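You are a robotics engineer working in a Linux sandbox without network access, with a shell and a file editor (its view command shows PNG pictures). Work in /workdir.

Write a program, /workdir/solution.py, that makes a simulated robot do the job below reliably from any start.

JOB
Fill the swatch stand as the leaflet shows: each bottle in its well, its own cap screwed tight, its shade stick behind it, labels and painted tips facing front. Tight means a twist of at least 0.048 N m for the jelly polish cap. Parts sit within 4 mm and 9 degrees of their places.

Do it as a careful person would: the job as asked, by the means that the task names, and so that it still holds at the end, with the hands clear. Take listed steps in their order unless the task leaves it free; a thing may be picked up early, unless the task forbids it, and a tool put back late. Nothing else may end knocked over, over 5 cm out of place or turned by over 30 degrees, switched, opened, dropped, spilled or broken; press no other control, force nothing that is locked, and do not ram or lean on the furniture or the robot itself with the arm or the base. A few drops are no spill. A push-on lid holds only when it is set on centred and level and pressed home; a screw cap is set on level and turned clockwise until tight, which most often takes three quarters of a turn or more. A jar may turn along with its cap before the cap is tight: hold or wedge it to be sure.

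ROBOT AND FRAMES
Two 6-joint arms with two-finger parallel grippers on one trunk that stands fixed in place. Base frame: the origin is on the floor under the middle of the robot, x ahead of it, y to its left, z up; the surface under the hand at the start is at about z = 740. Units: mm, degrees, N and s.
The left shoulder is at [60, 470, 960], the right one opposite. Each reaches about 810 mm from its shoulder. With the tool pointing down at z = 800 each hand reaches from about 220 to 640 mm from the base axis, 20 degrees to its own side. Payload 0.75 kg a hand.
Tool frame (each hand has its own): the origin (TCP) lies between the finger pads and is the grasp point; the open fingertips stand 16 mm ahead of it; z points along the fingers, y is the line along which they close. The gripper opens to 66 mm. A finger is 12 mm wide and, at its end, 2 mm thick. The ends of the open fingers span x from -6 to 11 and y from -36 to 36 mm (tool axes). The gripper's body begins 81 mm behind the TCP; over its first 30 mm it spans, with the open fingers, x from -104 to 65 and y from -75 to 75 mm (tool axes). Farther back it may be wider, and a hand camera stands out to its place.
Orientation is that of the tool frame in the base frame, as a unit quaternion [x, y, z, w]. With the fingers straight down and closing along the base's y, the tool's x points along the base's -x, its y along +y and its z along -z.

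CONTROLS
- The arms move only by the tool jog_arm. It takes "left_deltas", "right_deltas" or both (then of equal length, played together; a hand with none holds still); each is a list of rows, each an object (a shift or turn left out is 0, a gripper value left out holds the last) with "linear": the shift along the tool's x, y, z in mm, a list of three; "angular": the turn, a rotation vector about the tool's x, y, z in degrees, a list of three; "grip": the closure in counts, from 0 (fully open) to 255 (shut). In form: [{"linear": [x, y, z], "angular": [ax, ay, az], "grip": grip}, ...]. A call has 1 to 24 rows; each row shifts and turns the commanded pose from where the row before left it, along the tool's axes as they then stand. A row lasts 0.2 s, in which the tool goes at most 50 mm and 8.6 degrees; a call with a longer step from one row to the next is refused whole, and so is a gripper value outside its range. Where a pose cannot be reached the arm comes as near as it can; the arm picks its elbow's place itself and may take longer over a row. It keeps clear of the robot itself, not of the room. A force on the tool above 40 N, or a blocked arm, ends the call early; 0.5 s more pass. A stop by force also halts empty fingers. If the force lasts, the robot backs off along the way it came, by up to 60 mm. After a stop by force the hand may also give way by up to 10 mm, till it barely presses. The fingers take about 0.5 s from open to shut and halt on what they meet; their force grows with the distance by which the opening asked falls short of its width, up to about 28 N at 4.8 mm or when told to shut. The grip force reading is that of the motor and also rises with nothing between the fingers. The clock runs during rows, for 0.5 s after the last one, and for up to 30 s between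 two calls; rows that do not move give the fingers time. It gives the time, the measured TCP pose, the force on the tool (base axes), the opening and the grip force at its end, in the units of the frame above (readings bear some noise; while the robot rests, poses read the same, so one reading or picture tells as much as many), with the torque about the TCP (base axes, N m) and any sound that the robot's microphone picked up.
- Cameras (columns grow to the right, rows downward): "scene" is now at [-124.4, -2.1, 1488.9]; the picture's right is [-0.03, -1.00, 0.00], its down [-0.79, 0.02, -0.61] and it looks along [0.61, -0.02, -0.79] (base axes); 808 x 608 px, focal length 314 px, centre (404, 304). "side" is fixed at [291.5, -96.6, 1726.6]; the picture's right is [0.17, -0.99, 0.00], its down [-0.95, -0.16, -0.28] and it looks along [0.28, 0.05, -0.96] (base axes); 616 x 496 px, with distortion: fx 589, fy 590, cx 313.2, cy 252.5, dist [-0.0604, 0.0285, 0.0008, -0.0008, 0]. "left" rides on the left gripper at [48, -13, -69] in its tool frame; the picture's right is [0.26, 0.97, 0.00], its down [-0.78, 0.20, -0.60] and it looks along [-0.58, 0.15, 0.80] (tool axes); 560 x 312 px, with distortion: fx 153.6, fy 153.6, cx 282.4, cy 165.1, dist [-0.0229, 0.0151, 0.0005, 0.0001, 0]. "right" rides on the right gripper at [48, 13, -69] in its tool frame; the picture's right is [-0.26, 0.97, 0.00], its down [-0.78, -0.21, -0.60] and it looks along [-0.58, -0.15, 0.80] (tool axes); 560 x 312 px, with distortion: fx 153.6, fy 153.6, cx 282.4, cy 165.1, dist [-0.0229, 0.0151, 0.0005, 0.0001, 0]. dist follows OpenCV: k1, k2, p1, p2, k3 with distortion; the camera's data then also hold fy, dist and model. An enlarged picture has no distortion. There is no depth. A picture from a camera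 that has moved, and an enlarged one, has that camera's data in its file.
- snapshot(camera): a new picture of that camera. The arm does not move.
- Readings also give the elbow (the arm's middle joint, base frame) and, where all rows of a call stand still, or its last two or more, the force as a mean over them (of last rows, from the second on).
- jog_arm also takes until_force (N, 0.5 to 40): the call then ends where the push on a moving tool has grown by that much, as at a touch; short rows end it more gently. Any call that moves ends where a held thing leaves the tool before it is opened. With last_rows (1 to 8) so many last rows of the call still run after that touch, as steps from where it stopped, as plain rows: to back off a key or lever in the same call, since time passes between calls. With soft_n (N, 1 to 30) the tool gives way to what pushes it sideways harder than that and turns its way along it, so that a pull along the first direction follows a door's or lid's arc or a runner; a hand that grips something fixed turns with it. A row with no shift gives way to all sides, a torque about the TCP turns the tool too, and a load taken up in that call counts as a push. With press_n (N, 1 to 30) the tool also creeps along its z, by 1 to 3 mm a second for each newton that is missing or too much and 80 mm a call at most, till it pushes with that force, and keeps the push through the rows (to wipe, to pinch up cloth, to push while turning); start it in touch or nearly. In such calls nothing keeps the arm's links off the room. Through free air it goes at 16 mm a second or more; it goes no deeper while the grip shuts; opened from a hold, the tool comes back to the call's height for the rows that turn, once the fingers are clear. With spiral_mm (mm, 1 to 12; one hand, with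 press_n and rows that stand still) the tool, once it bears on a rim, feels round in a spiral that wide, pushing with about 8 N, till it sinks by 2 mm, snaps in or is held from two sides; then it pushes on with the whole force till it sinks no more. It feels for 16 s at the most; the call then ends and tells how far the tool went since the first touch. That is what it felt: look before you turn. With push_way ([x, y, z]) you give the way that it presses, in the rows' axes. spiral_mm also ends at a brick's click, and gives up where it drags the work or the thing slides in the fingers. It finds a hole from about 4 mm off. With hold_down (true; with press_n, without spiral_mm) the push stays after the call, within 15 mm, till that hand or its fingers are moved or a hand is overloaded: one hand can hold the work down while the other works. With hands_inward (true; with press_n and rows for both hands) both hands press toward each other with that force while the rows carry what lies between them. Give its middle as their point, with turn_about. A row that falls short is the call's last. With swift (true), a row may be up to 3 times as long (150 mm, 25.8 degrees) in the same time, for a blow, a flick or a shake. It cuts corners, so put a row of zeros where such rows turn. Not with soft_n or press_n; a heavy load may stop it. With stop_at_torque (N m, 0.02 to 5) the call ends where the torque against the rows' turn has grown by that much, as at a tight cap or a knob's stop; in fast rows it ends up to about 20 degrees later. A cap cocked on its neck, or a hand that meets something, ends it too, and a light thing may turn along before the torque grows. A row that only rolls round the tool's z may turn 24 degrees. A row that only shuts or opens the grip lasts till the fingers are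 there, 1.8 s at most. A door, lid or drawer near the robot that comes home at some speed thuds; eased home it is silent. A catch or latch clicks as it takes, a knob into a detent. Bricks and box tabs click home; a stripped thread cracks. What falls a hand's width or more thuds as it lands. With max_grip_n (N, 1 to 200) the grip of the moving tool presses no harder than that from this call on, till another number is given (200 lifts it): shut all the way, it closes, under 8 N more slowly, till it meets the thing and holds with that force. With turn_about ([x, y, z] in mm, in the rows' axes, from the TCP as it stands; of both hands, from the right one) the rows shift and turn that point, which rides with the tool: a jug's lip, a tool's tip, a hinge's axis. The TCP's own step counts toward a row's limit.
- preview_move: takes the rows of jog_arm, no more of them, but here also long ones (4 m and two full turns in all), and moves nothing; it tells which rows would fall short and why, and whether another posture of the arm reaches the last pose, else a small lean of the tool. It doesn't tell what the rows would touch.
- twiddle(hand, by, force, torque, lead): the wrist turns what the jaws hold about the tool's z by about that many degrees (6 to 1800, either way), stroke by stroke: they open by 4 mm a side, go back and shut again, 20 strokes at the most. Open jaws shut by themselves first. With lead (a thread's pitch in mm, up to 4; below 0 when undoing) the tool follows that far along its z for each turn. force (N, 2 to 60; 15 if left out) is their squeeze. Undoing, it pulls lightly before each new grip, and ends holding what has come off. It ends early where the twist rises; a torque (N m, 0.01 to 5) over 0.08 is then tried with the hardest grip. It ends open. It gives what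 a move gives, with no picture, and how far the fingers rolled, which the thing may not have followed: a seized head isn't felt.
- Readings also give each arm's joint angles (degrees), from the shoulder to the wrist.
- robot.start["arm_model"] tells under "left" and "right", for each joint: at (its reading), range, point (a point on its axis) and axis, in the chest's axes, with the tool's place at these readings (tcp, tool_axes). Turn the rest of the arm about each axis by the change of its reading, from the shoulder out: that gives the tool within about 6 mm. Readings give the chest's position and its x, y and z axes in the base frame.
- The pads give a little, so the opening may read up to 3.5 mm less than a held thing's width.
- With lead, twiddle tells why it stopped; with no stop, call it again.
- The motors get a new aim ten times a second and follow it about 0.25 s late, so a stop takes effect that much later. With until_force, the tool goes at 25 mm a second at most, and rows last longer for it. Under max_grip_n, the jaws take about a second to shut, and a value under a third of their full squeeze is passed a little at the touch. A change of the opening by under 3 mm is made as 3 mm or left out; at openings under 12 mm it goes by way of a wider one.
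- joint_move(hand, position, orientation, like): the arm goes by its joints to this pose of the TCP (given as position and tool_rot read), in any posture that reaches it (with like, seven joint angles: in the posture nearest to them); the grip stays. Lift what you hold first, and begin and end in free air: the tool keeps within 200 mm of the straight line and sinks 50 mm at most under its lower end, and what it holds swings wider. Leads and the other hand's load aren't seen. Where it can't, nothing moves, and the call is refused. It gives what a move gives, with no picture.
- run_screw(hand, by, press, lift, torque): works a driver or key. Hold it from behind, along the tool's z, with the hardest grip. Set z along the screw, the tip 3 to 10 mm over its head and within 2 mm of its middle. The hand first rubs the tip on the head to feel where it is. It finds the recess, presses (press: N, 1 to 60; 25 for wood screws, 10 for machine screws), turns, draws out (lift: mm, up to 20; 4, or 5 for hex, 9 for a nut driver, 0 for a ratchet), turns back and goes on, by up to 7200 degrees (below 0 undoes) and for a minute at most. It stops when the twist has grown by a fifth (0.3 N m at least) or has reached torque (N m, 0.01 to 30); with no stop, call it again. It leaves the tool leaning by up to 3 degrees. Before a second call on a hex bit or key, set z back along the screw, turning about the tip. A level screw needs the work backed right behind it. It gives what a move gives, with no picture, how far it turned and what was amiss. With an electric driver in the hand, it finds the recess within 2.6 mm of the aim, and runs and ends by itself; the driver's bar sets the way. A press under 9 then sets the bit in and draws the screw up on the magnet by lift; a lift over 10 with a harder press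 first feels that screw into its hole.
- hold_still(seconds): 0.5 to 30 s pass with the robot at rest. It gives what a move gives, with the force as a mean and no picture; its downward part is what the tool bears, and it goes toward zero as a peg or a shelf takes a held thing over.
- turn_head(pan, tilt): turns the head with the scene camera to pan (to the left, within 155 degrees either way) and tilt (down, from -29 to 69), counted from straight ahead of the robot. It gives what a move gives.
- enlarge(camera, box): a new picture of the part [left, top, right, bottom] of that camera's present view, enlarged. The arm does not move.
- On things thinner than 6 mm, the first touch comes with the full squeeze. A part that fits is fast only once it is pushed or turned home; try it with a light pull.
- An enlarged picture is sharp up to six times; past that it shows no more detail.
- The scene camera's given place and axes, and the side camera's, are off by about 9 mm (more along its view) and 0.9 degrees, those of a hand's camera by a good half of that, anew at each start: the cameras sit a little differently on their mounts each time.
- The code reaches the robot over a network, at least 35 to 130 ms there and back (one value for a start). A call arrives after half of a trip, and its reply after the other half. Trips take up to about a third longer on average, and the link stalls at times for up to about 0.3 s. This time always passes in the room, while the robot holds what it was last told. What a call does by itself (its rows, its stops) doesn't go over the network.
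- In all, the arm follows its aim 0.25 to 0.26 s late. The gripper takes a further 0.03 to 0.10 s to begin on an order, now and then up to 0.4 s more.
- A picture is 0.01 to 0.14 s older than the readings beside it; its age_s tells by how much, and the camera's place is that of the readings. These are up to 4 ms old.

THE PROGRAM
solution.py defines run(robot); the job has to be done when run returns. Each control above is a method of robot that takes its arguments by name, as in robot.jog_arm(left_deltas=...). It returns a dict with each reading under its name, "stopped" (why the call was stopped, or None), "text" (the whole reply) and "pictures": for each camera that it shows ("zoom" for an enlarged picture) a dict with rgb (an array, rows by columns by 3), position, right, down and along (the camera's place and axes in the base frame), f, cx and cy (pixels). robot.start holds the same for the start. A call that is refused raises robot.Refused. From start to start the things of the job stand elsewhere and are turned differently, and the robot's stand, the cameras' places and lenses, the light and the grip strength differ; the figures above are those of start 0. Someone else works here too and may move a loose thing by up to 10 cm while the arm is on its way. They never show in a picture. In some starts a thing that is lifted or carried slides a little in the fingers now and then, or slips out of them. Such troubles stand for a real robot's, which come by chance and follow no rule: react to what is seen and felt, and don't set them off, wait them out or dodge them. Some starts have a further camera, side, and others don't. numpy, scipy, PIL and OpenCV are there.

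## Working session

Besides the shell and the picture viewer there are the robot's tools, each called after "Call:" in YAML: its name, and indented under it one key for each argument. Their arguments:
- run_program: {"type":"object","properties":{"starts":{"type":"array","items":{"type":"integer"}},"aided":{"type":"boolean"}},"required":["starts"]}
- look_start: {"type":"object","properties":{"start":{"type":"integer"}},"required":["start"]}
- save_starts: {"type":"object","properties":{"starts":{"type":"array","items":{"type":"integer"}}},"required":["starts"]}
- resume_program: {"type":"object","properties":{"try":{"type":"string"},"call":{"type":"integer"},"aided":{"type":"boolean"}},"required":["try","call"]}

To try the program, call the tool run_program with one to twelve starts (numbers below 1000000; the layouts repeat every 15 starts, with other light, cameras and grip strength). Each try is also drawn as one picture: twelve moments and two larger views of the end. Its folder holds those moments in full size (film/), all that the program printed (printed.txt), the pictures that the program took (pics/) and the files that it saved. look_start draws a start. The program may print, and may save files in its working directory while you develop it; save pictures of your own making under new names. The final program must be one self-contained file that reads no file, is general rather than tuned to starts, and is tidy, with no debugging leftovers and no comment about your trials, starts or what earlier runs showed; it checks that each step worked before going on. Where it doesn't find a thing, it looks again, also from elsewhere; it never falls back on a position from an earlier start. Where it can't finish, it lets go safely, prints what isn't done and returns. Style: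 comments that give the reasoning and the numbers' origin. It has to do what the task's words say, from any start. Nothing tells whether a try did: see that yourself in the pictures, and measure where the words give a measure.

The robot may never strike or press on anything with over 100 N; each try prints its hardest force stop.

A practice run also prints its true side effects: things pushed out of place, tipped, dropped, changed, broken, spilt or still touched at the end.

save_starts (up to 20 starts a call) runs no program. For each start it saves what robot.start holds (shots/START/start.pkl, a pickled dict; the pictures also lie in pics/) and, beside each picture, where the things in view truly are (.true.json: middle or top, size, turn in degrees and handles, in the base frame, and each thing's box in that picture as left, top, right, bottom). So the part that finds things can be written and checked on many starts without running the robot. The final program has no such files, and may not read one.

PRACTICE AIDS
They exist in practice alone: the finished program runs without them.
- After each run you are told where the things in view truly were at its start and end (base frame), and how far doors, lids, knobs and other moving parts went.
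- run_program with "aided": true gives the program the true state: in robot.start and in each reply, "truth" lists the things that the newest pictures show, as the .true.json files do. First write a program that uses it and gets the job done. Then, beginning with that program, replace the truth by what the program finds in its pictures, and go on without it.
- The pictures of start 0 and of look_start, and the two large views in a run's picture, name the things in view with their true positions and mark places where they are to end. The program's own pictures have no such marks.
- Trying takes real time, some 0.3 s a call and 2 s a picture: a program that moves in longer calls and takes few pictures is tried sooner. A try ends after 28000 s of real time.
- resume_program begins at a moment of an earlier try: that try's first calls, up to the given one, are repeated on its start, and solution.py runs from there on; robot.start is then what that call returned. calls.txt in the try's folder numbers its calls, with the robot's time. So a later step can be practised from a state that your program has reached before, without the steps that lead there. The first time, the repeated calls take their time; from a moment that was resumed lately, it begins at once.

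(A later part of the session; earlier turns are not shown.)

```bash
cd /workdir; cat src/e_world.py src/f_plan.py
```

```text
# --------------------------------------------------------------------------------------
# What the robot knows of the table, and how it looks at it
# --------------------------------------------------------------------------------------
FLIP = pose(turn(180 * Z))
FOUND, GOOD, SURE = 0.35, 0.65, 0.8     # merits (0 to 1) with which a thing counts as found, and so on
CLOSE = 230         # the focal length at which a hand's camera shows a whole part and the stand
INK = 0.15          # strokes at least this deep are print
CREEP = spread(0.2, 0.15)       # how far a part may move from one look to the next
# Doubts of a part's place in the hand, in the tool's axes: just taken, and after a slide. The pads
# leave it freest to turn about the line along which they close.
TAKEN, SLID = ((1.5, 3, 1.5), (1.5, 1, 1.5)), ((3, 7, 3), (3, 0.7, 3))


class World:
    def __init__(self, robot):
        self.belief = Belief()
        self.arms = [Arm(robot, self.belief, name) for name in ('left', 'right')]
        self.head = Body(self.belief)
        self.eye = Camera(robot, 'scene', self.head, HERE)
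        self.kit = kit = Kit(self.belief)
        bottles = [Bottle(kit, shade) for shade in range(6)]
        self.parts = (bottles + [Cap(kit, shade, bottles[shade]) for shade in range(6)]
                      + [Stick(kit, shade) for shade in range(6)])
        self.clutter = []

    def obstacles(self, *without):
        """(solid, pose) of the blocks and of the parts that are not in a hand."""
        bodies = self.kit.blocks + [part for part in self.parts if part.at_rest]
        return [shape for body in bodies if body not in without for shape in body.shapes]

    def fences(self):
        """(solid, pose) of what else the hands have to keep off."""
        return [(solid, HERE) for solid in self.clutter + [LEAFLET]] + [(PLATFORM, self.arms[0].base.pose)]

    def screens(self, view, *without):
        """(solid, pose) of all that may be in a view's way."""
        screens = self.obstacles(*without)
        for arm in self.arms:
            screens += finger_shapes(arm.tool, arm.hand.opening, FINGER_ENDS, FINGER_ROOTS)
            if arm.camera is not view.camera:
                screens += [(solid, arm.tool) for solid in PALM]
            if arm.load and arm.load not in without:
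                screens += arm.load.shapes
        return screens

    # ---- learning from a view
    def fit(self, view, body):
        """Lay a body's outline onto a view's edges, and correct the belief by that. Gives the
        share of the outline that was found."""
        belief, frame, eye = self.belief, body.pose, view.pose
        before, pivot = belief.save(), apply(frame, body.middle)
        rates = body.rates(pivot) - view.camera.rates(pivot)
        doubt = rates @ belief.doubt @ rates.T + spread(0.002, 0.005)
        gain = belief.doubt @ rates.T @ np.linalg.inv(doubt)

        def take_in(twist):
            for _ in range(2):      # the second time for what is not linear
                seen = eye @ inverse(view.pose) @ body.pose
                belief.correct(gain @ twist_between(seen, motion(twist, pivot) @ frame, body.middle))

        def marks_at(twist):
            take_in(twist)
            screens = self.screens(view, *[body] * (body in self.parts))
            marks = moved(eye @ inverse(view.pose), body.marks(view, screens))
            belief.restore(before)
            return marks

        twist, doubt_after, share = align(view, marks_at, pivot, doubt)
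        take_in(twist)
        belief.doubt -= gain @ (doubt - doubt_after) @ gain.T
        return share

    def choose(self, trials, least=FOUND):
        """Go through trials, each of which changes the belief and yields a merit, till one is sure.
        The best one's belief is kept and its merit given; none below least counts."""
        before = self.belief.save()
        best, kept = 0.0, before
        for merit in trials:
            if merit > max(best, least):
                best, kept = merit, self.belief.save()
            self.belief.restore(before)
            if best >= SURE:
                break
        self.belief.restore(kept)
        return best

    def locate(self, view):
        """Learn from the blocks' outlines where the camera is and where they are. The block that
        shows most goes first. Gives the share found of each block that is in view."""
        def trials(block):
            block.loosen(sliding(0.02, 0.1) * (block is not self.kit.mat))
            yield self.fit(view, block)
            block.loosen(sliding(1.5, 5))       # it was shoved, or the camera is far off
            view.camera.bearer.loosen(spread(0.6, 3))
            yield 0.85 * self.fit(view, block)

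        screens = self.screens(view)
        counts = {block: len(block.marks(view, screens)) for block in self.kit.loose}
        return {block: self.choose(trials(block), 0.45)
                for block in sorted(counts, key=counts.get, reverse=True) if counts[block] >= 15}

    def hand_view(self, arm, part=None):
        """Look with a hand's camera, at a part and what is below it if one is given."""
        if part:
            corners = np.vstack([apply(frame, solid.corners) for solid, frame in part.shapes])
            view = arm.camera.look(CLOSE, np.vstack([corners, corners - 20 * Z]))
        else:
            view = arm.camera.look()
        self.locate(view)
        return view

    # ---- the kit
    def find_kit(self):
        """Find the kit anywhere on the table before the robot, and set the frame by it."""
        view = self.eye.look(600)
        told = camera_pose(view.picture)
        self.head.move_to(self.belief, shift((-550, 0, TABLE_Z - 740)) @ told)      # the table is at about 740
        marks = visible_marks(view, [block.solids[0] for block in self.kit.loose], HERE, [])
        self.head.move_to(self.belief, inverse(sweep(view, marks, 0 * Z, 210)) @ self.head.pose)
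        self.head.loosen(spread(0.7, 8))        # the camera's told pose is off by about that
        self.head.loosen(sliding(1, 4), 0 * Z)
        for block in self.kit.loose[1:]:
            block.loosen(sliding(0.3, 1))
        shares = self.locate(view)
        if min(shares.get(block, 0) for block in self.kit.loose[:2]) < 0.5:
            raise Trouble('the kit is not in sight')
        kit = told @ inverse(view.pose)
        for arm in self.arms:
            arm.base.move_to(self.belief, inverse(pose(turn(yaw_of(kit) * Z), kit[:3, 3])))     # the kit is level
            arm.base.loosen(spread((0.2, 0.2, 1), 15), 0 * Z)
        bare = view.project(grid(range(-200, -110, 10), range(-200, 200, 10), [TABLE_Z]))[0]
        self.eye.grey = np.median(view.sample(bare), 0)

    def find_blocks(self, view):
        """See that the blocks are where they were, and search round any that is not."""
        def trials(block):
            marks = visible_marks(view, block.solids + block.patches, block.pose, [])
            block.move_to(block.bearer, sweep(view, marks, apply(block.pose, block.middle), 110) @ block.pose)
            block.loosen(sliding(1.5, 3))
            yield self.fit(view, block)

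        for block, share in self.locate(view).items():
            if share < 0.5:
                self.choose(trials(block), GOOD)

    def find_clutter(self, view):
        """Fence in the big coloured things beside the kit. On the side that faces the camera,
        which is the kit's side, their outline in the picture is their outline on the table."""
        ground = view.on_level(view.pixels, TABLE_Z)
        beside = (abs(ground[..., 1]) > 312) | (ground[..., 0] < MAT_FRONT - 2)
        near = (abs(ground[..., 1]) < 560) & (ground[..., 0] > -260) & (ground[..., 0] < 150)
        coloured = ((view.colours[1] != 0) & beside & near).astype(np.uint8)
        coloured = cv2.morphologyEx(coloured, cv2.MORPH_OPEN, np.ones((17, 17)))    # 27 mm: no part
        count, labels = cv2.connectedComponents(coloured)
        self.clutter = []
        for label in range(1, count):
            outline = cv2.convexHull(ground[labels == label][:, :2].astype(np.float32))
            outline = cv2.approxPolyDP(outline, 2, True)[:, 0]
            self.clutter.append(Solid([(x, y, z) for x, y in outline for z in (TABLE_Z, 60)], spacing=6))

    def calibrate_camera(self, arm):
        """Find the camera's true place on the hand from the fingers' outlines at three openings,
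        and the table's colour. The hand must be over the bare table."""
        def trials():
            arm.camera.loosen(spread(1.0, (4, 4, 8), arm.camera.pose[:3, :3]))
            shares = []
            for width in (66, 40, 20):
                arm.open_to(width)
                view = arm.camera.look(340, apply(arm.tool, [5 * Z]))
                shares.append(self.fit(view, arm.hand))
                if width == 66:
                    grey = np.percentile(view.picture['rgb'].reshape(-1, 3), 75, axis=0)
            arm.camera.grey = grey
            arm.camera.scale_doubt(0)
            yield min(shares)

        return self.choose(trials(), GOOD)

    # ---- judging a part's pose
    def ink(self, part, view, frame):
        """How deep the strokes are where a part's number should be (0 to 1); None if out of sight."""
        points, eye = apply(frame, part.printed[0]), view.pose[:3, 3]
        if (unit(eye - points[0]) @ frame[:3, :3] @ part.printed[1] < 0.3 or not view.shows(points).all()
                or hidden(eye, points, self.screens(view, part)).mean() > 0.3):
            return None
        values = view.sample(view.project(points)[0]).mean(1)
        picture = values.reshape(len(np.unique(part.printed[0][:, 1])), -1)
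        paper = cv2.morphologyEx(picture, cv2.MORPH_CLOSE, np.ones((7, 7)))
        return float(np.percentile(1 - picture / np.maximum(paper, 1), 85))

    def read_label(self, part, view):
        """A bottle has the same outline from behind: turn its pose round if the label says so."""
        if isinstance(part, Bottle) and not part.is_at(part.goal):
            front, back = self.ink(part, view, part.pose), self.ink(part, view, part.pose @ FLIP)
            if front is not None and front < INK or back is not None and back > INK:
                part.lay(part.pose @ FLIP, 0.3)

    def paint(self, part, view, strict=False):
        """Where a view has a part's colour. The navy stand has the hue of Ice, but less chroma."""
        chroma, shades = view.colours
        mask = shades == part.shade
        if strict and part.shade == 2:
            mask &= (chroma > 24) | ~view.cover(self.kit.stand.shapes)
        return mask.astype(np.float32)

    def rims(self, part, view, frame, screens):
        """Pixels 1.3 mm inside and outside of the outline of a part's painted solids."""
        marks = visible_marks(view, part.solids[-2:], frame, screens, True)
        pixels, normals = view.normals(marks)
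        offsets = normals * 1.3 * view.focal / view.project(marks[:, :1])[1]
        return pixels - offsets, pixels + offsets

    def likeness(self, part, view, mask, frame):
        """How far (0 to 1) a view has a part's colour and number where a pose has them."""
        inside = self.rims(part, view, frame, self.screens(view, part))[0]
        if len(inside) < 20 or not view.shows(apply(frame, part.painted), 20):
            return 0.0
        likeness = view.sample(inside, mask).mean()
        if isinstance(part, Stick) or (isinstance(part, Cap) and not part.shade):
            inks = [ink for turned in (HERE, FLIP) if (ink := self.ink(part, view, frame @ turned)) is not None]
            likeness *= 0.4 if inks and max(inks) < INK else 1
        return likeness

    def merit(self, part, view, mask):
        """Fit a part at rest to a view, and tell how sure it then is that it's there."""
        share = self.fit(view, part)
        self.read_label(part, view)
        # Grey is everywhere, so for a white part the outline counts twice.
        return share ** (1 if part.shade else 2) * self.likeness(part, view, mask, part.pose)

    # ---- searching for parts
    def unlike_surroundings(self, part, view, scale):
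        """How far (0 to 1) each pixel stands out from the bare table, mat or block that it is on."""
        grey, result = view.image.mean(2), np.zeros(view.image.shape[:2], np.float32)
        taken = view.cover(self.screens(view, part, *self.kit.blocks) + [(solid, HERE) for solid in self.clutter])
        taken |= view.on_level(view.pixels, TABLE_Z)[..., 0] > LEAFLET.corners[:, 0].min()
        for block in self.kit.blocks[::-1]:
            region = view.cover(block.shapes) | (block is self.kit.table)
            bare = cv2.erode((region & ~taken).astype(np.float32), np.ones((int(5 * scale),) * 2))
            usual, share = (cv2.blur(image, (int(70 * scale),) * 2) for image in (grey * bare, bare))
            usual /= share + 1e-6
            # On a dark top white is lighter; on a light one its shaded side is darker.
            result += bare * (np.where(usual > 110, abs(grey - usual), grey - usual) / 20).clip(0, 1)
            taken |= region
        return result

    def guesses(self, part, view, mask, rests):
        """The likeliest poses of a part in these rests, under the blobs of its colour that no other
        part explains."""
        scale = view.focal / np.linalg.norm(view.pose[:3, 3] - view.on_level(view.size / 2, MAT_Z))
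        mask = mask * ~view.cover([shape for other in self.parts for shape in other.shapes
                                   if other is not part and other.shade == part.shade])
        if not part.shade:
            mask = mask * self.unlike_surroundings(part, view, scale)
        blobs = cv2.GaussianBlur(mask, (0, 0), 5 * scale) - cv2.blur(mask, (int(60 * scale),) * 2)
        peaks = np.argwhere((blobs > 0.15) & (blobs == cv2.dilate(blobs, np.ones((int(14 * scale),) * 2))))
        nudges = grid(range(-8, 9, 2), range(-8, 9, 2), [0])[:, None, :2] * scale
        fences, guesses = self.clutter + [LEAFLET], []
        for pixel, rest, block in product(peaks[np.argsort(-blobs[tuple(peaks.T)])][:10, ::-1],
                                          rests, self.kit.blocks[:4]):
            height = apply(part.resting(rest, part.painted, Z, block.top), part.painted)[2]
            over = view.on_level(pixel, height)
            if self.kit.block_under(over) is not block or min(fence.distance(over) for fence in fences) < -5:
                continue
            tried = []
            for yaw in range(0, 180 if rest[2, 2] > 0.9 else 360, 15):
                frame = part.resting(turn(yaw * Z) @ rest, part.painted, over, block.top)
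                inside, outside = self.rims(part, view, frame, [])
                if len(inside) >= 25:
                    fits = (view.sample(inside + nudges, mask) - view.sample(outside + nudges, mask)).mean(1)
                    nudge = view.on_level(pixel + nudges[fits.argmax(), 0], height) - over
                    tried.append((fits.max(), shift(nudge) @ frame))
            guesses += sorted(tried, key=lambda guess: -guess[0])[:3]
        return [frame for fit, frame in sorted(guesses, key=lambda guess: -guess[0])[:12] if fit > 0.15]

    def track(self, part, view):
        """Trials of a part at rest where it last was."""
        mask = self.paint(part, view)
        part.loosen(CREEP)
        yield self.merit(part, view, mask)
        part.lay(part.pose, 1.6)
        yield 0.9 * self.merit(part, view, mask)

    def search(self, part, views, rests):
        """Trials of a part where it last was and in its free seats or, given rests, anywhere."""
        for view in views:
            mask = self.paint(part, view, True)
            if rests:
                guesses = self.guesses(part, view, mask, rests)
            else:
                if part.bearer and view.shows(apply(part.pose, part.painted), 20):
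                    yield from self.track(part, view)
                guesses = [seat for seat in part.seat_poses if not any(other.is_at(seat) for other in self.parts)]
            for guess in guesses:
                if self.likeness(part, view, mask, guess) > FOUND:
                    part.lay(guess)
                    yield self.merit(part, view, mask)

    def find(self, parts, views):
        """Find parts in views, trying the likelier things first. White comes last, since it is
        told from its surroundings only once the rest is known. A part that was seen from near by
        to be in its place needs less to be believed there."""
        merits = {}
        for part in sorted(parts, key=lambda part: not part.shade):
            placed = part.is_at(part.goal)
            merits[part] = self.choose(self.search(part, views, None), FOUND / (2 if placed else 1))
            if not merits[part]:
                part.move_to(None)
            elif placed and part.is_at(part.goal):
                merits[part] += 1
        for rests in (slice(1), slice(1, None)):
            for part in [part for part, merit in merits.items() if merit < GOOD]:
                least = max(merits[part] + 0.05, FOUND)
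                merits[part] = self.choose(self.search(part, views, part.rests[rests]), least) or merits[part]
        return merits

    def survey(self):
        """Find the blocks and all loose parts with the head's camera; the arms must be parked.
        What is not on the mat or near it is looked for all round it."""
        view = self.eye.look(600)
        self.find_blocks(view)
        self.find_clutter(view)
        views, wanted = [], [part for part in self.parts if part.at_rest or not part.bearer]
        for places in (grid([20], (220, 0, -240), [0]), grid((-170, 20), (420, 150, -150, -420), [0])):
            for place in places:
                views.append(self.eye.look(1600, [place]))
                self.locate(views[-1])
            self.find(wanted, views)
            wanted = [part for part in wanted if not part.bearer]
            if not wanted:
                break

    # ---- following a part from near by
    def watch(self, part, arm):
        """Look at a part at rest with a hand's camera, and correct its place."""
        view = self.hand_view(arm, part)
        if not self.choose(self.track(part, view)):
            raise Trouble(f'{part.name} is not where it was thought to be')
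        return view

    def watch_load(self, arm):
        """Look at what a hand holds, and correct its place in the hand. Earlier looks count on,
        since they may have shown what is now hidden, unless a slide fits clearly better."""
        def trials():
            slid = spread(*SLID, arm.tool[:3, :3])
            for doubt, weight in ((CREEP, 1), (slid, 0.9), (9 * slid, 0.82)):
                part.loosen(doubt, apply(arm.tool, PINCH))
                yield weight * self.fit(view, part)

        part = arm.load
        view = self.hand_view(arm, part)
        if not self.choose(trials()):
            raise Trouble(f'{part.name} does not show in the {arm.name} hand')
        return view


# --------------------------------------------------------------------------------------
# Planning: which arm takes a part, how, and where it is handed on
# --------------------------------------------------------------------------------------
SLACK = 13          # how much wider than a part the fingers open
LEG = 4             # the cost of one more carry
HAND_CORNERS = np.vstack([apply(frame, solid.corners) for solid, frame in hand_shapes(HERE, 30)])


def penalty(value, good, least):
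    """A cost that grows as a value falls from good to least, and has no end below that."""
    return np.where(value < least, np.inf, 3 * (np.maximum(good - value, 0) / (good - least)) ** 2)


def strain(arm, tools, least=0):
    """The cost of tool poses for an arm. The straighter its elbow, the less evenly it moves."""
    return penalty(arm.reserve(tools), 16, least) + penalty(arm.joints_for(tools)[..., 2], 70, 14) * 1.5


def next_step(world, part):
    """The first step of the cheapest way to bring a part to its goal: the arm, the part's pose,
    the grasp, and whether that pose is the goal.

    Neither arm reaches all wells, and a turned part can't go in as it is taken, so a way may lead
    over stages. A step costs the more the nearer the arm comes to its joints' limits and the hand
    to other things; the latter is slow to work out, so that is done only along the way that
    looks best.
    """
    arms, mat = world.arms, world.kit.mat.pose
    holder = next((arm for arm in arms if arm.load is part), None)
    places = [(part.goal, 0)] + [(mat @ place, cost) for place, cost in part.stages(arms[0].base.pose[1, 3])]
    grasps = list(part.grasps)
    if holder:
        grasps.append(Grasp(inverse(part.place), holder.hand.opening, np.inf, part.final_grip))
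    else:
        places.append((part.pose, np.inf))
    frames = np.array([place for place, _ in places])[:, None] @ np.array(part.spins)
    tools = frames[:, :, None] @ np.array([grasp.tool for grasp in grasps])
    place_costs, grasp_costs = np.array([cost for _, cost in places]), np.array([grasp.cost for grasp in grasps])
    costs = np.array([strain(arm, tools) for arm in arms])          # arm, place, spin, grasp
    if holder:      # the grip as it has come out may go a little beyond the joints' reserve
        costs[..., -1] = [strain(arm, tools[:, :, -1], -2) for arm in arms]
    costs[:, (tools[..., 2, :3] @ HAND_CORNERS.T).min(-1) + tools[..., 2, 3] < TABLE_Z] = np.inf
    costs[:, 0, :, [not grasp.final for grasp in grasps]] = np.inf
    others, checked = world.obstacles(part) + world.fences(), {}

    def crowding(place, spin, grasp):
        room = gap(hand_shapes(tools[place, spin, grasp], grasps[grasp].width + SLACK), others)
        if place and place_costs[place] < np.inf:       # a stage has to be free of all but table and mat
            room = min(room, gap([(solid, frames[place, spin]) for solid in part.solids], others[2:]) - 3)
        return penalty(room, 10, -1 if holder and grasp == len(grasps) - 1 else 0)

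    while True:
        least, values = costs.min(2), np.r_[0, np.full(len(places) - 1, np.inf)]
        for _ in range(3):
            setting = least + (values + place_costs)[:, None]
            taking = least + (setting.min(1) + grasp_costs + LEG)[:, None]
            values[1:] = taking.min((0, 2))[1:]
        steps, place = [], len(places) - 1
        while place and len(steps) < 8:
            if holder and not steps:
                arm, grasp = arms.index(holder), len(grasps) - 1
            else:
                arm, grasp = np.unravel_index(taking[:, place].argmin(), taking[:, place].shape)
                steps.append((arm, place, grasp))
            place = setting[arm, :, grasp].argmin()
            steps.append((arm, place, grasp))
            if setting[arm, place, grasp] == np.inf or least[steps[0]] == np.inf:
                raise Trouble(f'there is no way to bring {part.name} to its place')
        steps = [(arm, (place, costs[arm, place, :, grasp].argmin(), grasp)) for arm, place, grasp in steps]
        fresh = {step for _, step in steps} - checked.keys()
        if not fresh:
            arm, (place, spin, grasp) = steps[0]
            return arms[arm], frames[place, spin], grasps[grasp], place == 0
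        for step in fresh:
            checked[step] = crowding(*step)
            costs[(slice(None), *step)] += checked[step]
```

```bash
cd /workdir; cat src/g_work.py; echo -----------------OLD; cat src_old016/g_work.py
```

```text
# --------------------------------------------------------------------------------------
# The work
# --------------------------------------------------------------------------------------
CARRYING_GRIP = 24
# The pads slip on a cap at about 0.0075 N m for each newton of grip, so this grip tightens it to
# some twice what is asked, and to no more. A cap is taken as tight at half as much again as the
# 0.048 N m asked, which covers the noise of the reading.
TURNING_GRIP, TIGHT = 16, 0.072
# Where to aim when a part misses its hole.
SEEKING = [(0, 0), (0, 0), (0, 0), (-1.2, 0), (1.2, 0), (0, 1.2), (0, -1.2), (0, 0)]


def backed(tool, distance):
    """A tool pose drawn back and up by about that far."""
    return shift(distance * unit(1.5 * Z - tool[:3, 2])) @ tool


class Job:
    def __init__(self, robot):
        self.robot, self.world = robot, World(robot)
        self.arms, self.kit = self.world.arms, self.world.kit

    # ---- getting about
    def room(self, arm, tool):
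        """The gap between a hand with its load and all else."""
        movers = hand_shapes(tool, arm.hand.opening)
        if arm.load:
            movers += [(solid, tool @ arm.load.place) for solid in arm.load.solids]
        return gap(movers, self.world.obstacles() + self.world.fences())

    def travel(self, arm, end):
        """Swing to a tool pose, rising on the way as far as is needed to clear everything."""
        def raised(joints, height):
            tool = arm.tool_at(joints)
            tool = above(tool, max(height - tool[2, 3], 0))
            back = unit((apply(arm.base.pose, shoulder_of(arm.side)) - tool[:3, 3]) * (1, 1, 0))
            pulled = [arm.joints_for(shift(pull * back) @ tool) for pull in range(0, 60, 10)]
            return next((j for j in pulled if j[2] > min(joints[2], 35) - 1), pulled[-1]).clip(LOWEST, HIGHEST)

        def shortfall(stops):
            """How far the way falls short of a gap that widens to 18 mm away from its ends."""
            tools = [arm.tool_at(a + share * (b - a)) for a, b in zip([arm.joints] + stops, stops)
                     for share in np.linspace(0, 1, 2 + int(abs(b - a).max() / 3))]
            ends = [(tool[:3, 3], self.room(arm, tool)) for tool in (tools[0], tools[-1])]
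            return max(min(18, *(room + 0.2 * np.linalg.norm(tool[:3, 3] - point) for point, room in ends))
                       - self.room(arm, tool) for tool in tools)

        end, best = arm.joints_for(end).clip(LOWEST, HIGHEST), (np.inf, None)
        for height in (None, 80, 110, 140, 180, 220):
            stops = [end]
            if height:
                stops = [raised(joints, height) for joints in (arm.joints, end)
                         if arm.tool_at(joints)[2, 3] < height] + stops
            best = min(best, (shortfall(stops), stops), key=lambda way: way[0])
            if best[0] < 1.5:
                break
        arm.swing(*best[1])

    def park(self, but=None):
        """Take the arms aside, out of each other's way and of the head's view."""
        for arm in self.arms:
            if arm is not but and abs(arm.joints - arm.parked).max() > 8:
                self.travel(arm, arm.tool_at(arm.parked))

    def look_round(self):
        self.park()
        self.world.survey()

    def begin(self):
        """Find everything, and learn from a few postures over the kit how the arms misread."""
        for arm in self.arms:
            arm.swing(arm.parked)
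        self.robot.turn_head(pan=0, tilt=48)
        self.world.find_kit()
        self.world.survey()
        for arm in self.arms:
            for y in (250, 150, 330):
                self.travel(arm, arm.base.pose @ hand_pose((310, arm.side * y, 875), 0, -15))
                if self.world.calibrate_camera(arm):
                    break
            for x, y, z, yaw, tilt in ((-70, 110, 140, 0, 10), (-40, 70, 110, 0, 35),
                                       (-60, 130, 100, -35, 25), (-40, 220, 110, 10, 20)):
                self.travel(arm, hand_pose((x, arm.side * y, z), arm.side * yaw, tilt))
                self.world.hand_view(arm)
            self.park()

    # ---- taking and putting
    def take(self, part):
        """Take a part and lift it clear; or return at once if a closer look changes the plan."""
        arm, frame, grasp, _ = next_step(self.world, part)
        planned, tool = part.pose, inverse(part.pose) @ frame @ grasp.tool
        self.park(but=arm)
        arm.open_to(grasp.width + SLACK)
        self.travel(arm, backed(part.pose @ tool, 48))
        self.world.watch(part, arm)
        if np.linalg.norm(twist_between(planned, part.pose, part.middle) * (0.6, 0.6, 0.6, 1, 1, 1)) > 12:
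            return
        arm.settle(backed(part.pose @ tool, 42), tolerance=6)
        for distance in (20, 7, 0):
            arm.line(backed(part.pose @ tool, distance))
            if distance != 7:
                self.world.watch(part, arm)
        arm.settle(part.pose @ tool, tolerance=1.3)
        arm.shut(CARRYING_GRIP)
        if not grasp.width - 4 < arm.hand.opening < grasp.width + 2.5:
            raise Trouble(f'the fingers shut to {arm.hand.opening:.0f} mm on {part.name}, not to {grasp.width:.0f}')
        self.disturb(part.bearer)
        part.move_to(arm.hand, part.pose)
        part.loosen(spread(*TAKEN, arm.tool[:3, :3]), apply(arm.tool, PINCH))
        part.final_grip, part.tight = grasp.final, False
        arm.line(above(arm.tool, part.lift), 4)
        self.world.watch_load(arm)

    def disturb(self, block):
        """A block that has been pushed on may have slid."""
        if block in self.kit.loose[1:]:
            block.loosen(sliding(0.25, 0.8))

    def release(self, arm, frame):
        arm.load.lay(frame)
        arm.open_to(arm.hand.opening + SLACK)

    def lower(self, arm, frame, stride=3.0, free=True, start=None):
        """Bring the load to a pose. Where it meets something, each mm too far presses with 0.7 N."""
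        back = inverse(arm.load.place)
        arm.line(frame @ back, stride, free, None if start is None else start @ back)

    def enter(self, arm, point, mouth):
        """Lead a point of the load into the mouth of its goal. It always comes from above, so that
        the joints keep moving the same way, and it is seen to have gone in."""
        def over(x, y, height):
            goal = part.goal
            return shift((x, y, mouth + height - apply(goal, point)[2])) @ goal

        def offset():
            return apply(part.pose, point) - apply(over(0, 0, 0), point)

        part = arm.load
        for x, y in SEEKING:
            first = x + part.wipe[0]
            for _ in range(4):
                if offset()[2] < 8 or np.linalg.norm(offset()[:2]) > 5:
                    self.lower(arm, over(first, y, 12), 5)
                    self.world.watch_load(arm)
                self.lower(arm, over(first, y, 4))
                self.world.watch_load(arm)
                if np.linalg.norm(offset()[:2] - (first, y)) < 1.5:
                    break
            start = None
            for k, along in enumerate(part.wipe):
                aim = over(x + along, y, -4 - 0.5 * k - (len(part.wipe) == 1))
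                self.lower(arm, aim, 2.5, False, start)
                start = aim
                if offset()[2] < -2:
                    break
            self.disturb(self.kit.stand)
            self.world.watch_load(arm)
            if offset()[2] < -2:
                return
            self.lower(arm, above(part.pose, 10), 4)
        raise Trouble(f'{part.name} does not go in')

    def insert(self, arm):
        """Lead the load into its goal, mouth by mouth, and press it down."""
        part = arm.load
        for point, mouth in part.entries:
            self.enter(arm, point, mouth)
        for depth in (1, 4, 7):
            self.lower(arm, above(part.goal, -depth), 2.5, False)
            if part.pose[2, 3] < part.goal[2, 3] + 3.5:
                return
        raise Trouble(f'{part.name} does not go all the way down')

    def put(self, part):
        """Carry a held part to its goal or to a stage, let go, and see that it stays there."""
        arm, target, _, final = next_step(self.world, part)
        self.travel(arm, above(target, part.lift + 8 if final else 20) @ inverse(part.place))
        view = self.world.watch_load(arm)
        if final:
            if isinstance(part, Cap):
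                self.world.choose(self.world.track(part.bottle, view))
            part.seats[0] = part.seats[0][0], part.seats[0][1]
            self.spin = inverse(part.goal) @ target
            self.insert(arm)
            self.release(arm, part.goal)
        else:
            for height in (10, 4):
                self.lower(arm, above(target, height))
                self.world.watch_load(arm)
            arm.settle(above(target, 4) @ inverse(part.place), apply(part.place, part.middle), 2.5)
            self.lower(arm, above(target, -2), 2.5, False)
            self.release(arm, part.pose)
        arm.line(backed(arm.tool, 22))
        self.world.watch(part, arm)
        arm.line(backed(arm.tool, 26), 10)
-----------------OLD


# --------------------------------------------------------------------------------------
# The work
# --------------------------------------------------------------------------------------
CARRYING_GRIP = 24
# The pads slip on a cap at about 0.0075 N m for each newton of grip, so this grip tightens it to
# some twice what is asked, and to no more. A cap is taken as tight at half as much again as the
# 0.048 N m asked, which covers the noise of the reading.
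TURNING_GRIP, TIGHT = 17, 0.072
# Where to aim when a part misses its hole. The hand's camera judges worst along its view, x.
SEEKING = [(0, 0), (0, 0), (-1, 0), (1, 0), (0, 0.8), (0, -0.8), (-2, 0), (2, 0)]


class Job:
    def __init__(self, robot):
        self.robot, self.world = robot, World(robot)
        self.arms = self.world.arms

    # ---- getting about
    def room(self, arm, tool, *without):
        """The gap between a hand with its load and all else."""
        movers = hand_solids(tool, arm.opening)
        if arm.load:
            movers += [(solid, tool @ arm.load.place) for solid in arm.load.solids]
        return gap(movers, self.world.obstacles(*without) + self.world.fences())

    def travel(self, arm, end):
        """Swing to joint angles, rising on the way as far as is needed to clear everything."""
        def raised(joints, height):
            tool = arm.tool_at(joints)
            tool = above(tool, max(height - tool[2, 3], 0))
            back = unit((apply(arm.base, shoulder_of(arm.side)) - tool[:3, 3]) * (1, 1, 0))
            pulled = [arm.joints_for(shift(pull * back) @ tool) for pull in range(0, 60, 10)]
            return next((j for j in pulled if j[2] > min(joints[2], 30) - 1), pulled[-1]).clip(LOWEST, HIGHEST)

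        def shortfall(stops):
            """How far the way falls short of a gap that widens to 15 mm away from its ends."""
            tools = [arm.tool_at(a + share * (b - a)) for a, b in zip([arm.joints] + stops, stops)
                     for share in np.linspace(0, 1, 2 + int(abs(b - a).max() / 3))]
            ends = [(tool[:3, 3], self.room(arm, tool)) for tool in (tools[0], tools[-1])]
            return max(min(15, *(room + 0.2 * np.linalg.norm(tool[:3, 3] - point) for point, room in ends))
                       - self.room(arm, tool) for tool in tools)

        best = (np.inf, None)
        for height in (None, 80, 110, 140, 180, 220):
            stops = [end]
            if height:
                stops = [raised(joints, height) for joints in (arm.joints, end)
                         if arm.tool_at(joints)[2, 3] < height] + stops
            best = min(best, (shortfall(stops), stops), key=lambda way: way[0])
            if best[0] < 1.5:
                break
        arm.swing(*best[1])

    def park(self, *arms):
        """Take arms aside, out of each other's way and of the head's view."""
        for arm in arms:
            if abs(arm.joints - arm.parked).max() > 8:
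                self.travel(arm, arm.parked)

    def look_round(self):
        self.park(*self.arms)
        self.world.survey()

    def begin(self):
        """Find everything, and learn from a few postures over the kit how the arms misread."""
        for arm in self.arms:
            arm.swing(arm.parked)
        self.robot.turn_head(pan=0, tilt=48)
        self.world.survey()
        for arm in self.arms:
            for y in (250, 150, 330):
                self.travel(arm, joints_of(arm.side, hand_pose((310, arm.side * y, 875), 0, -15)))
                if self.world.calibrate_camera(arm):
                    break
            for x, y, z, yaw, tilt in ((-70, 150, 140, 0, 10), (-40, 90, 110, 0, 35),
                                       (-60, 130, 100, -35, 25), (-40, 220, 110, 10, 20)):
                self.travel(arm, arm.joints_for(hand_pose((x, arm.side * y, z), arm.side * yaw, tilt)))
                self.world.hand_view(arm)
            self.park(arm)

    # ---- taking and putting
    def take(self, part):
        """Take a part and lift it clear; or return at once if a closer look changes the plan."""
        arm, frame, (grasp, width, _, final), _ = next_step(self.world, part)
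        planned, grasp = part.place, inverse(part.place) @ frame @ grasp

        def approach(height):
            return above(part.place @ grasp, height)

        self.park(*[other for other in self.arms if other is not arm])
        arm.open_to(width + SLACK)
        self.travel(arm, arm.joints_for(approach(45)).clip(LOWEST, HIGHEST))
        for height, slack in ((22, 1.5), (0, 1), (0, 0.5)):
            self.world.watch(part, arm, slack)
            if height and np.linalg.norm(twist_between(planned, part.place) * (0.4, 0.4, 0.4, 1, 1, 1)) > 8:
                return
            if abs(twist_between(arm.tool, approach(height))[5]) > 5:
                arm.settle(approach(arm.tool[2, 3] - approach(0)[2, 3]), PINCH, 1.5, 3)
                arm.line(approach(height))
            arm.settle(approach(height), PINCH, 0.7 if height < 10 else 1.2)
        arm.shut(CARRYING_GRIP)
        if not width - 4 < arm.opening < width + 2.5:
            raise Trouble(f'the fingers shut to {arm.opening:.0f} mm on {part.name}, not to {width:.0f}')
        self.attach(part, arm)
        part.final_grip = final
        arm.line(above(arm.tool, part.lift), 4)
        self.world.watch_load(arm)

    def attach(self, part, arm):
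        part.place = inverse(arm.tool) @ part.place
        part.holder, part.doubt, arm.load = arm, TAKEN, part

    def release(self, arm):
        part = arm.load
        part.place, part.holder, arm.load = part.pose, None, None
        arm.open_to(arm.opening + SLACK)

    def hover(self, arm, frame, point, tolerance=0.6):
        """Hold the load at a pose, looking and correcting till a point of it is there."""
        part = arm.load
        for _ in range(4):
            arm.settle(frame @ inverse(part.place), apply(part.place, point), 0.8 * tolerance)
            self.world.watch_load(arm)
            miss = twist_between(part.pose, frame, point)
            if np.linalg.norm(miss[3:5]) < tolerance and np.linalg.norm(miss[:3]) < 2.5:
                break

    def press(self, arm, frame):
        """Lower the load toward a pose. The arm is soft: each mm too far presses with 0.7 N."""
        arm.line(frame @ inverse(arm.load.place), 2.5, free=False)

    def insert(self, arm, target):
        """Lead the load into its goal, mouth by mouth, and press it down."""
        part = arm.load
        for point, mouth in part.entries:
            flush = above(target, mouth - apply(target, point)[2])
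            for x, y in SEEKING:
                self.hover(arm, shift((x, y, 3.5)) @ flush, point)
                self.press(arm, shift((x, y, -6)) @ flush)
                self.world.watch_load(arm)
                if apply(part.pose, point)[2] < mouth - 2.5:
                    break
                arm.line(above(arm.tool, 7), 3, free=False)
            else:
                raise Trouble(f'{part.name} does not go in')
        for depth in (3, 6):
            self.press(arm, above(target, -depth))
            if part.pose[2, 3] < target[2, 3] + 3:
                return
        raise Trouble(f'{part.name} does not go all the way down')

    def put(self, part, regrip):
        """Carry a held part to its goal or to a stage, let go, and see that it stays there."""
        arm, target, _, final = next_step(self.world, part, regrip)
        height = part.lift + 5 if final else 18
        self.travel(arm, arm.joints_for(above(target, height) @ inverse(part.place)).clip(LOWEST, HIGHEST))
        view = self.world.watch_load(arm)
        if not final:
            self.hover(arm, above(target, 6), 0 * Z, 1.5)
            self.press(arm, above(target, -2))
            self.release(arm)
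            part.place = shift((target[2, 3] - part.place[2, 3]) * Z) @ part.place
        elif isinstance(part, Cap):
            bottle = self.world.parts[part.shade]
            bottle.place = self.world.fit_at_rest(bottle, view, bottle.place, 0.6)[0]
            target = shift((apply(bottle.place, 40 * Z) - target[:3, 3]) * (1, 1, 0)) @ target
            self.insert(arm, target)
            # Begin the thread before letting go, so that the cap can't tip.
            ways = [way for way in range(10, 61, 10)
                    if arm.reserve(target @ pose(turn(-way * Z)) @ inverse(part.place)) > -2]
            self.stroke(arm, part.pose, inverse(part.place), max(ways, default=0))
            self.release(arm)
        else:
            self.insert(arm, target)
            self.release(arm)
            part.place = target
        arm.line(above(arm.tool, 24))
        self.world.watch(part, arm)
        arm.line(above(arm.tool, 15), 10)

    # ---- screwing
    def stroke(self, arm, frame, grasp, angle, free=False):
        """Turn the hand clockwise about a cap's axis. Gripping, it aims 1.5 mm lower at the end,
        which follows the thread and keeps the cap pressed on."""
        upright = pose(turn(math.atan2(frame[1, 0], frame[0, 0]) / RAD * Z), frame[:3, 3])
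        arm.follow([arm.joints_for(above(upright, 0 if free else -1.5 * share) @ pose(turn(-angle * share * Z)) @ grasp)
                    for share in eased(3 + int(abs(angle) / 9))], free)

    def plan_strokes(self, cap):
        """The arm, grasp, first yaw and angle of the longest stroke that is free, up to 120 degrees."""
        others, best = self.world.obstacles(cap, self.world.parts[cap.shade]) + self.world.fences(), (-np.inf,)
        yaws = np.arange(150, -151, -10)
        for arm, tilt in product(self.arms, (20, 28, 36, 44, 52)):
            grasp, run = grasp_of(21, 0, tilt), 0
            for yaw in yaws:
                tool = pose(turn(yaw * Z), cap.place[:3, 3]) @ grasp
                free = arm.reserve(tool) > 5 and gap(hand_solids(tool, 16.4 + SLACK), others, 8) > 5
                run = run + 1 if free else 0
                angle = min(10 * (run - 1), 120)
                best = max(best, (angle - tilt - abs(yaw + angle / 2) / 20, arm, grasp, yaw + angle, angle),
                           key=lambda option: option[0])
        if best[4] < 20:
            raise Trouble(f'there is no room to turn {cap.name}')
        return best[1:]

    def twist(self, arm):
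        """The torque with which a hand turns clockwise about the vertical. It is read about the
        tool's own axis, since only that joint has little friction."""
        torques = []
        for _ in range(3):
            arm.read(self.robot.hold_still(seconds=0.5))
            torques.append(arm.reply[arm.hand + '_wrist_torque'])
        return np.mean(torques, 0) @ arm.reading[:3, 2] / arm.reading[2, 2]

    def tighten(self, cap):
        """Turn a cap stroke by stroke till the fingers slip on it twice with enough torque.
        The well holds the bottle."""
        bottle = self.world.parts[cap.shade]
        arm, grasp, yaw, angle = self.plan_strokes(cap)
        self.park(*[other for other in self.arms if other is not arm])

        def centre(turned=0):
            return pose(turn((yaw - turned) * Z), cap.place[:3, 3])

        def grip(turned, force):
            arm.settle(centre(turned) @ grasp, PINCH, 0.9, 3)
            arm.shut(force)
            if not 13 < arm.opening < 18:
                raise Trouble(f'the fingers missed {cap.name}')

        arm.open_to(16.4 + SLACK)
        self.travel(arm, arm.joints_for(above(centre(), 26) @ grasp))
        self.world.watch(cap, arm)
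        arm.settle(above(centre(), 26) @ grasp, PINCH, 1.5, 3)
        arm.line(centre() @ grasp)
        self.world.watch(cap, arm, 0.5)
        firm = 0
        for turned in range(0, 1500, angle):        # the thread has about a turn and a half
            grip(0, TURNING_GRIP if turned < 800 else 28)
            self.stroke(arm, centre(), grasp, angle)
            torque = self.twist(arm) if turned + angle > 200 else 0
            firm = firm + 1 if torque > TIGHT else 0
            if firm == 2:
                break
            arm.open_to(16.4 + SLACK)
            self.stroke(arm, centre(angle), grasp, -angle, True)
            cap.place[2, 3] = max(cap.place[2, 3] - angle / 150, 18)
        else:
            raise Trouble(f'{cap.name} does not get tight')
        # The bottle has been turned to the end of its play in the well: turn it back to the middle.
        back, turned = 8, angle
        for _ in range(3):
            self.stroke(arm, centre(turned), grasp, -back)
            arm.open_to(16.4 + SLACK)
            view = self.world.watch(cap, arm)
            bottle.place = self.world.fit_at_rest(bottle, view, bottle.place)[0]
            turned, back = turned - back, -turn_of(bottle.place)[2]
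            if abs(back) < 3.5:
                break
            grip(turned, TURNING_GRIP)
        arm.open_to(16.4 + SLACK)
        arm.line(above(arm.tool, 30))
        cap.tight = True

    # ---- the whole
    def done(self, part):
        return part.is_at(part.goal) and getattr(part, 'tight', True)

    def recover(self):
        """After a mishap: let go of nothing that is truly held, get clear, and look afresh."""
        for arm in self.arms:
            arm.jog([{}])
            if arm.load and arm.opening < 5:
                arm.load.place, arm.load.holder, arm.load = None, None, None
            if not arm.load:
                arm.open_to(min(arm.opening + SLACK, 36))
            if arm.tool[2, 3] < 130:
                arm.line(above(arm.tool, 40), 4)
        self.look_round()

    def finish(self, part):
        """Bring a part to its place, and after a mishap try again from how things then are."""
        mishaps = 0
        for _ in range(14):
            try:
                if self.done(part) or mishaps > 5:
                    return
                if part.place is None:
                    raise Trouble(f'{part.name} is not in sight')
                if part.holder:
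                    self.put(part, regrip=mishaps in (2, 4))
                elif part.is_at(part.goal):
                    self.tighten(part)
                else:
                    self.take(part)
            except Trouble as trouble:
                print(f'Trying again, since {trouble}.')
                mishaps += 1
                self.recover()

    def work(self):
        self.begin()
        for _ in range(3):
            for part in self.world.parts:
                if not isinstance(part, Cap) or self.done(self.world.parts[part.shade]):
                    self.finish(part)
            self.look_round()
            if all(map(self.done, self.world.parts)):
                break


def run(robot):
    job = Job(robot)
    try:
        job.work()
    except (Trouble, robot.Refused) as trouble:
        print(f'Stopped, since {trouble}.')
    left = [part.name for part in job.world.parts if not job.done(part)]
    print('Not done: ' + ', '.join(left) if left else 'The stand is filled and the caps are tight.')
```

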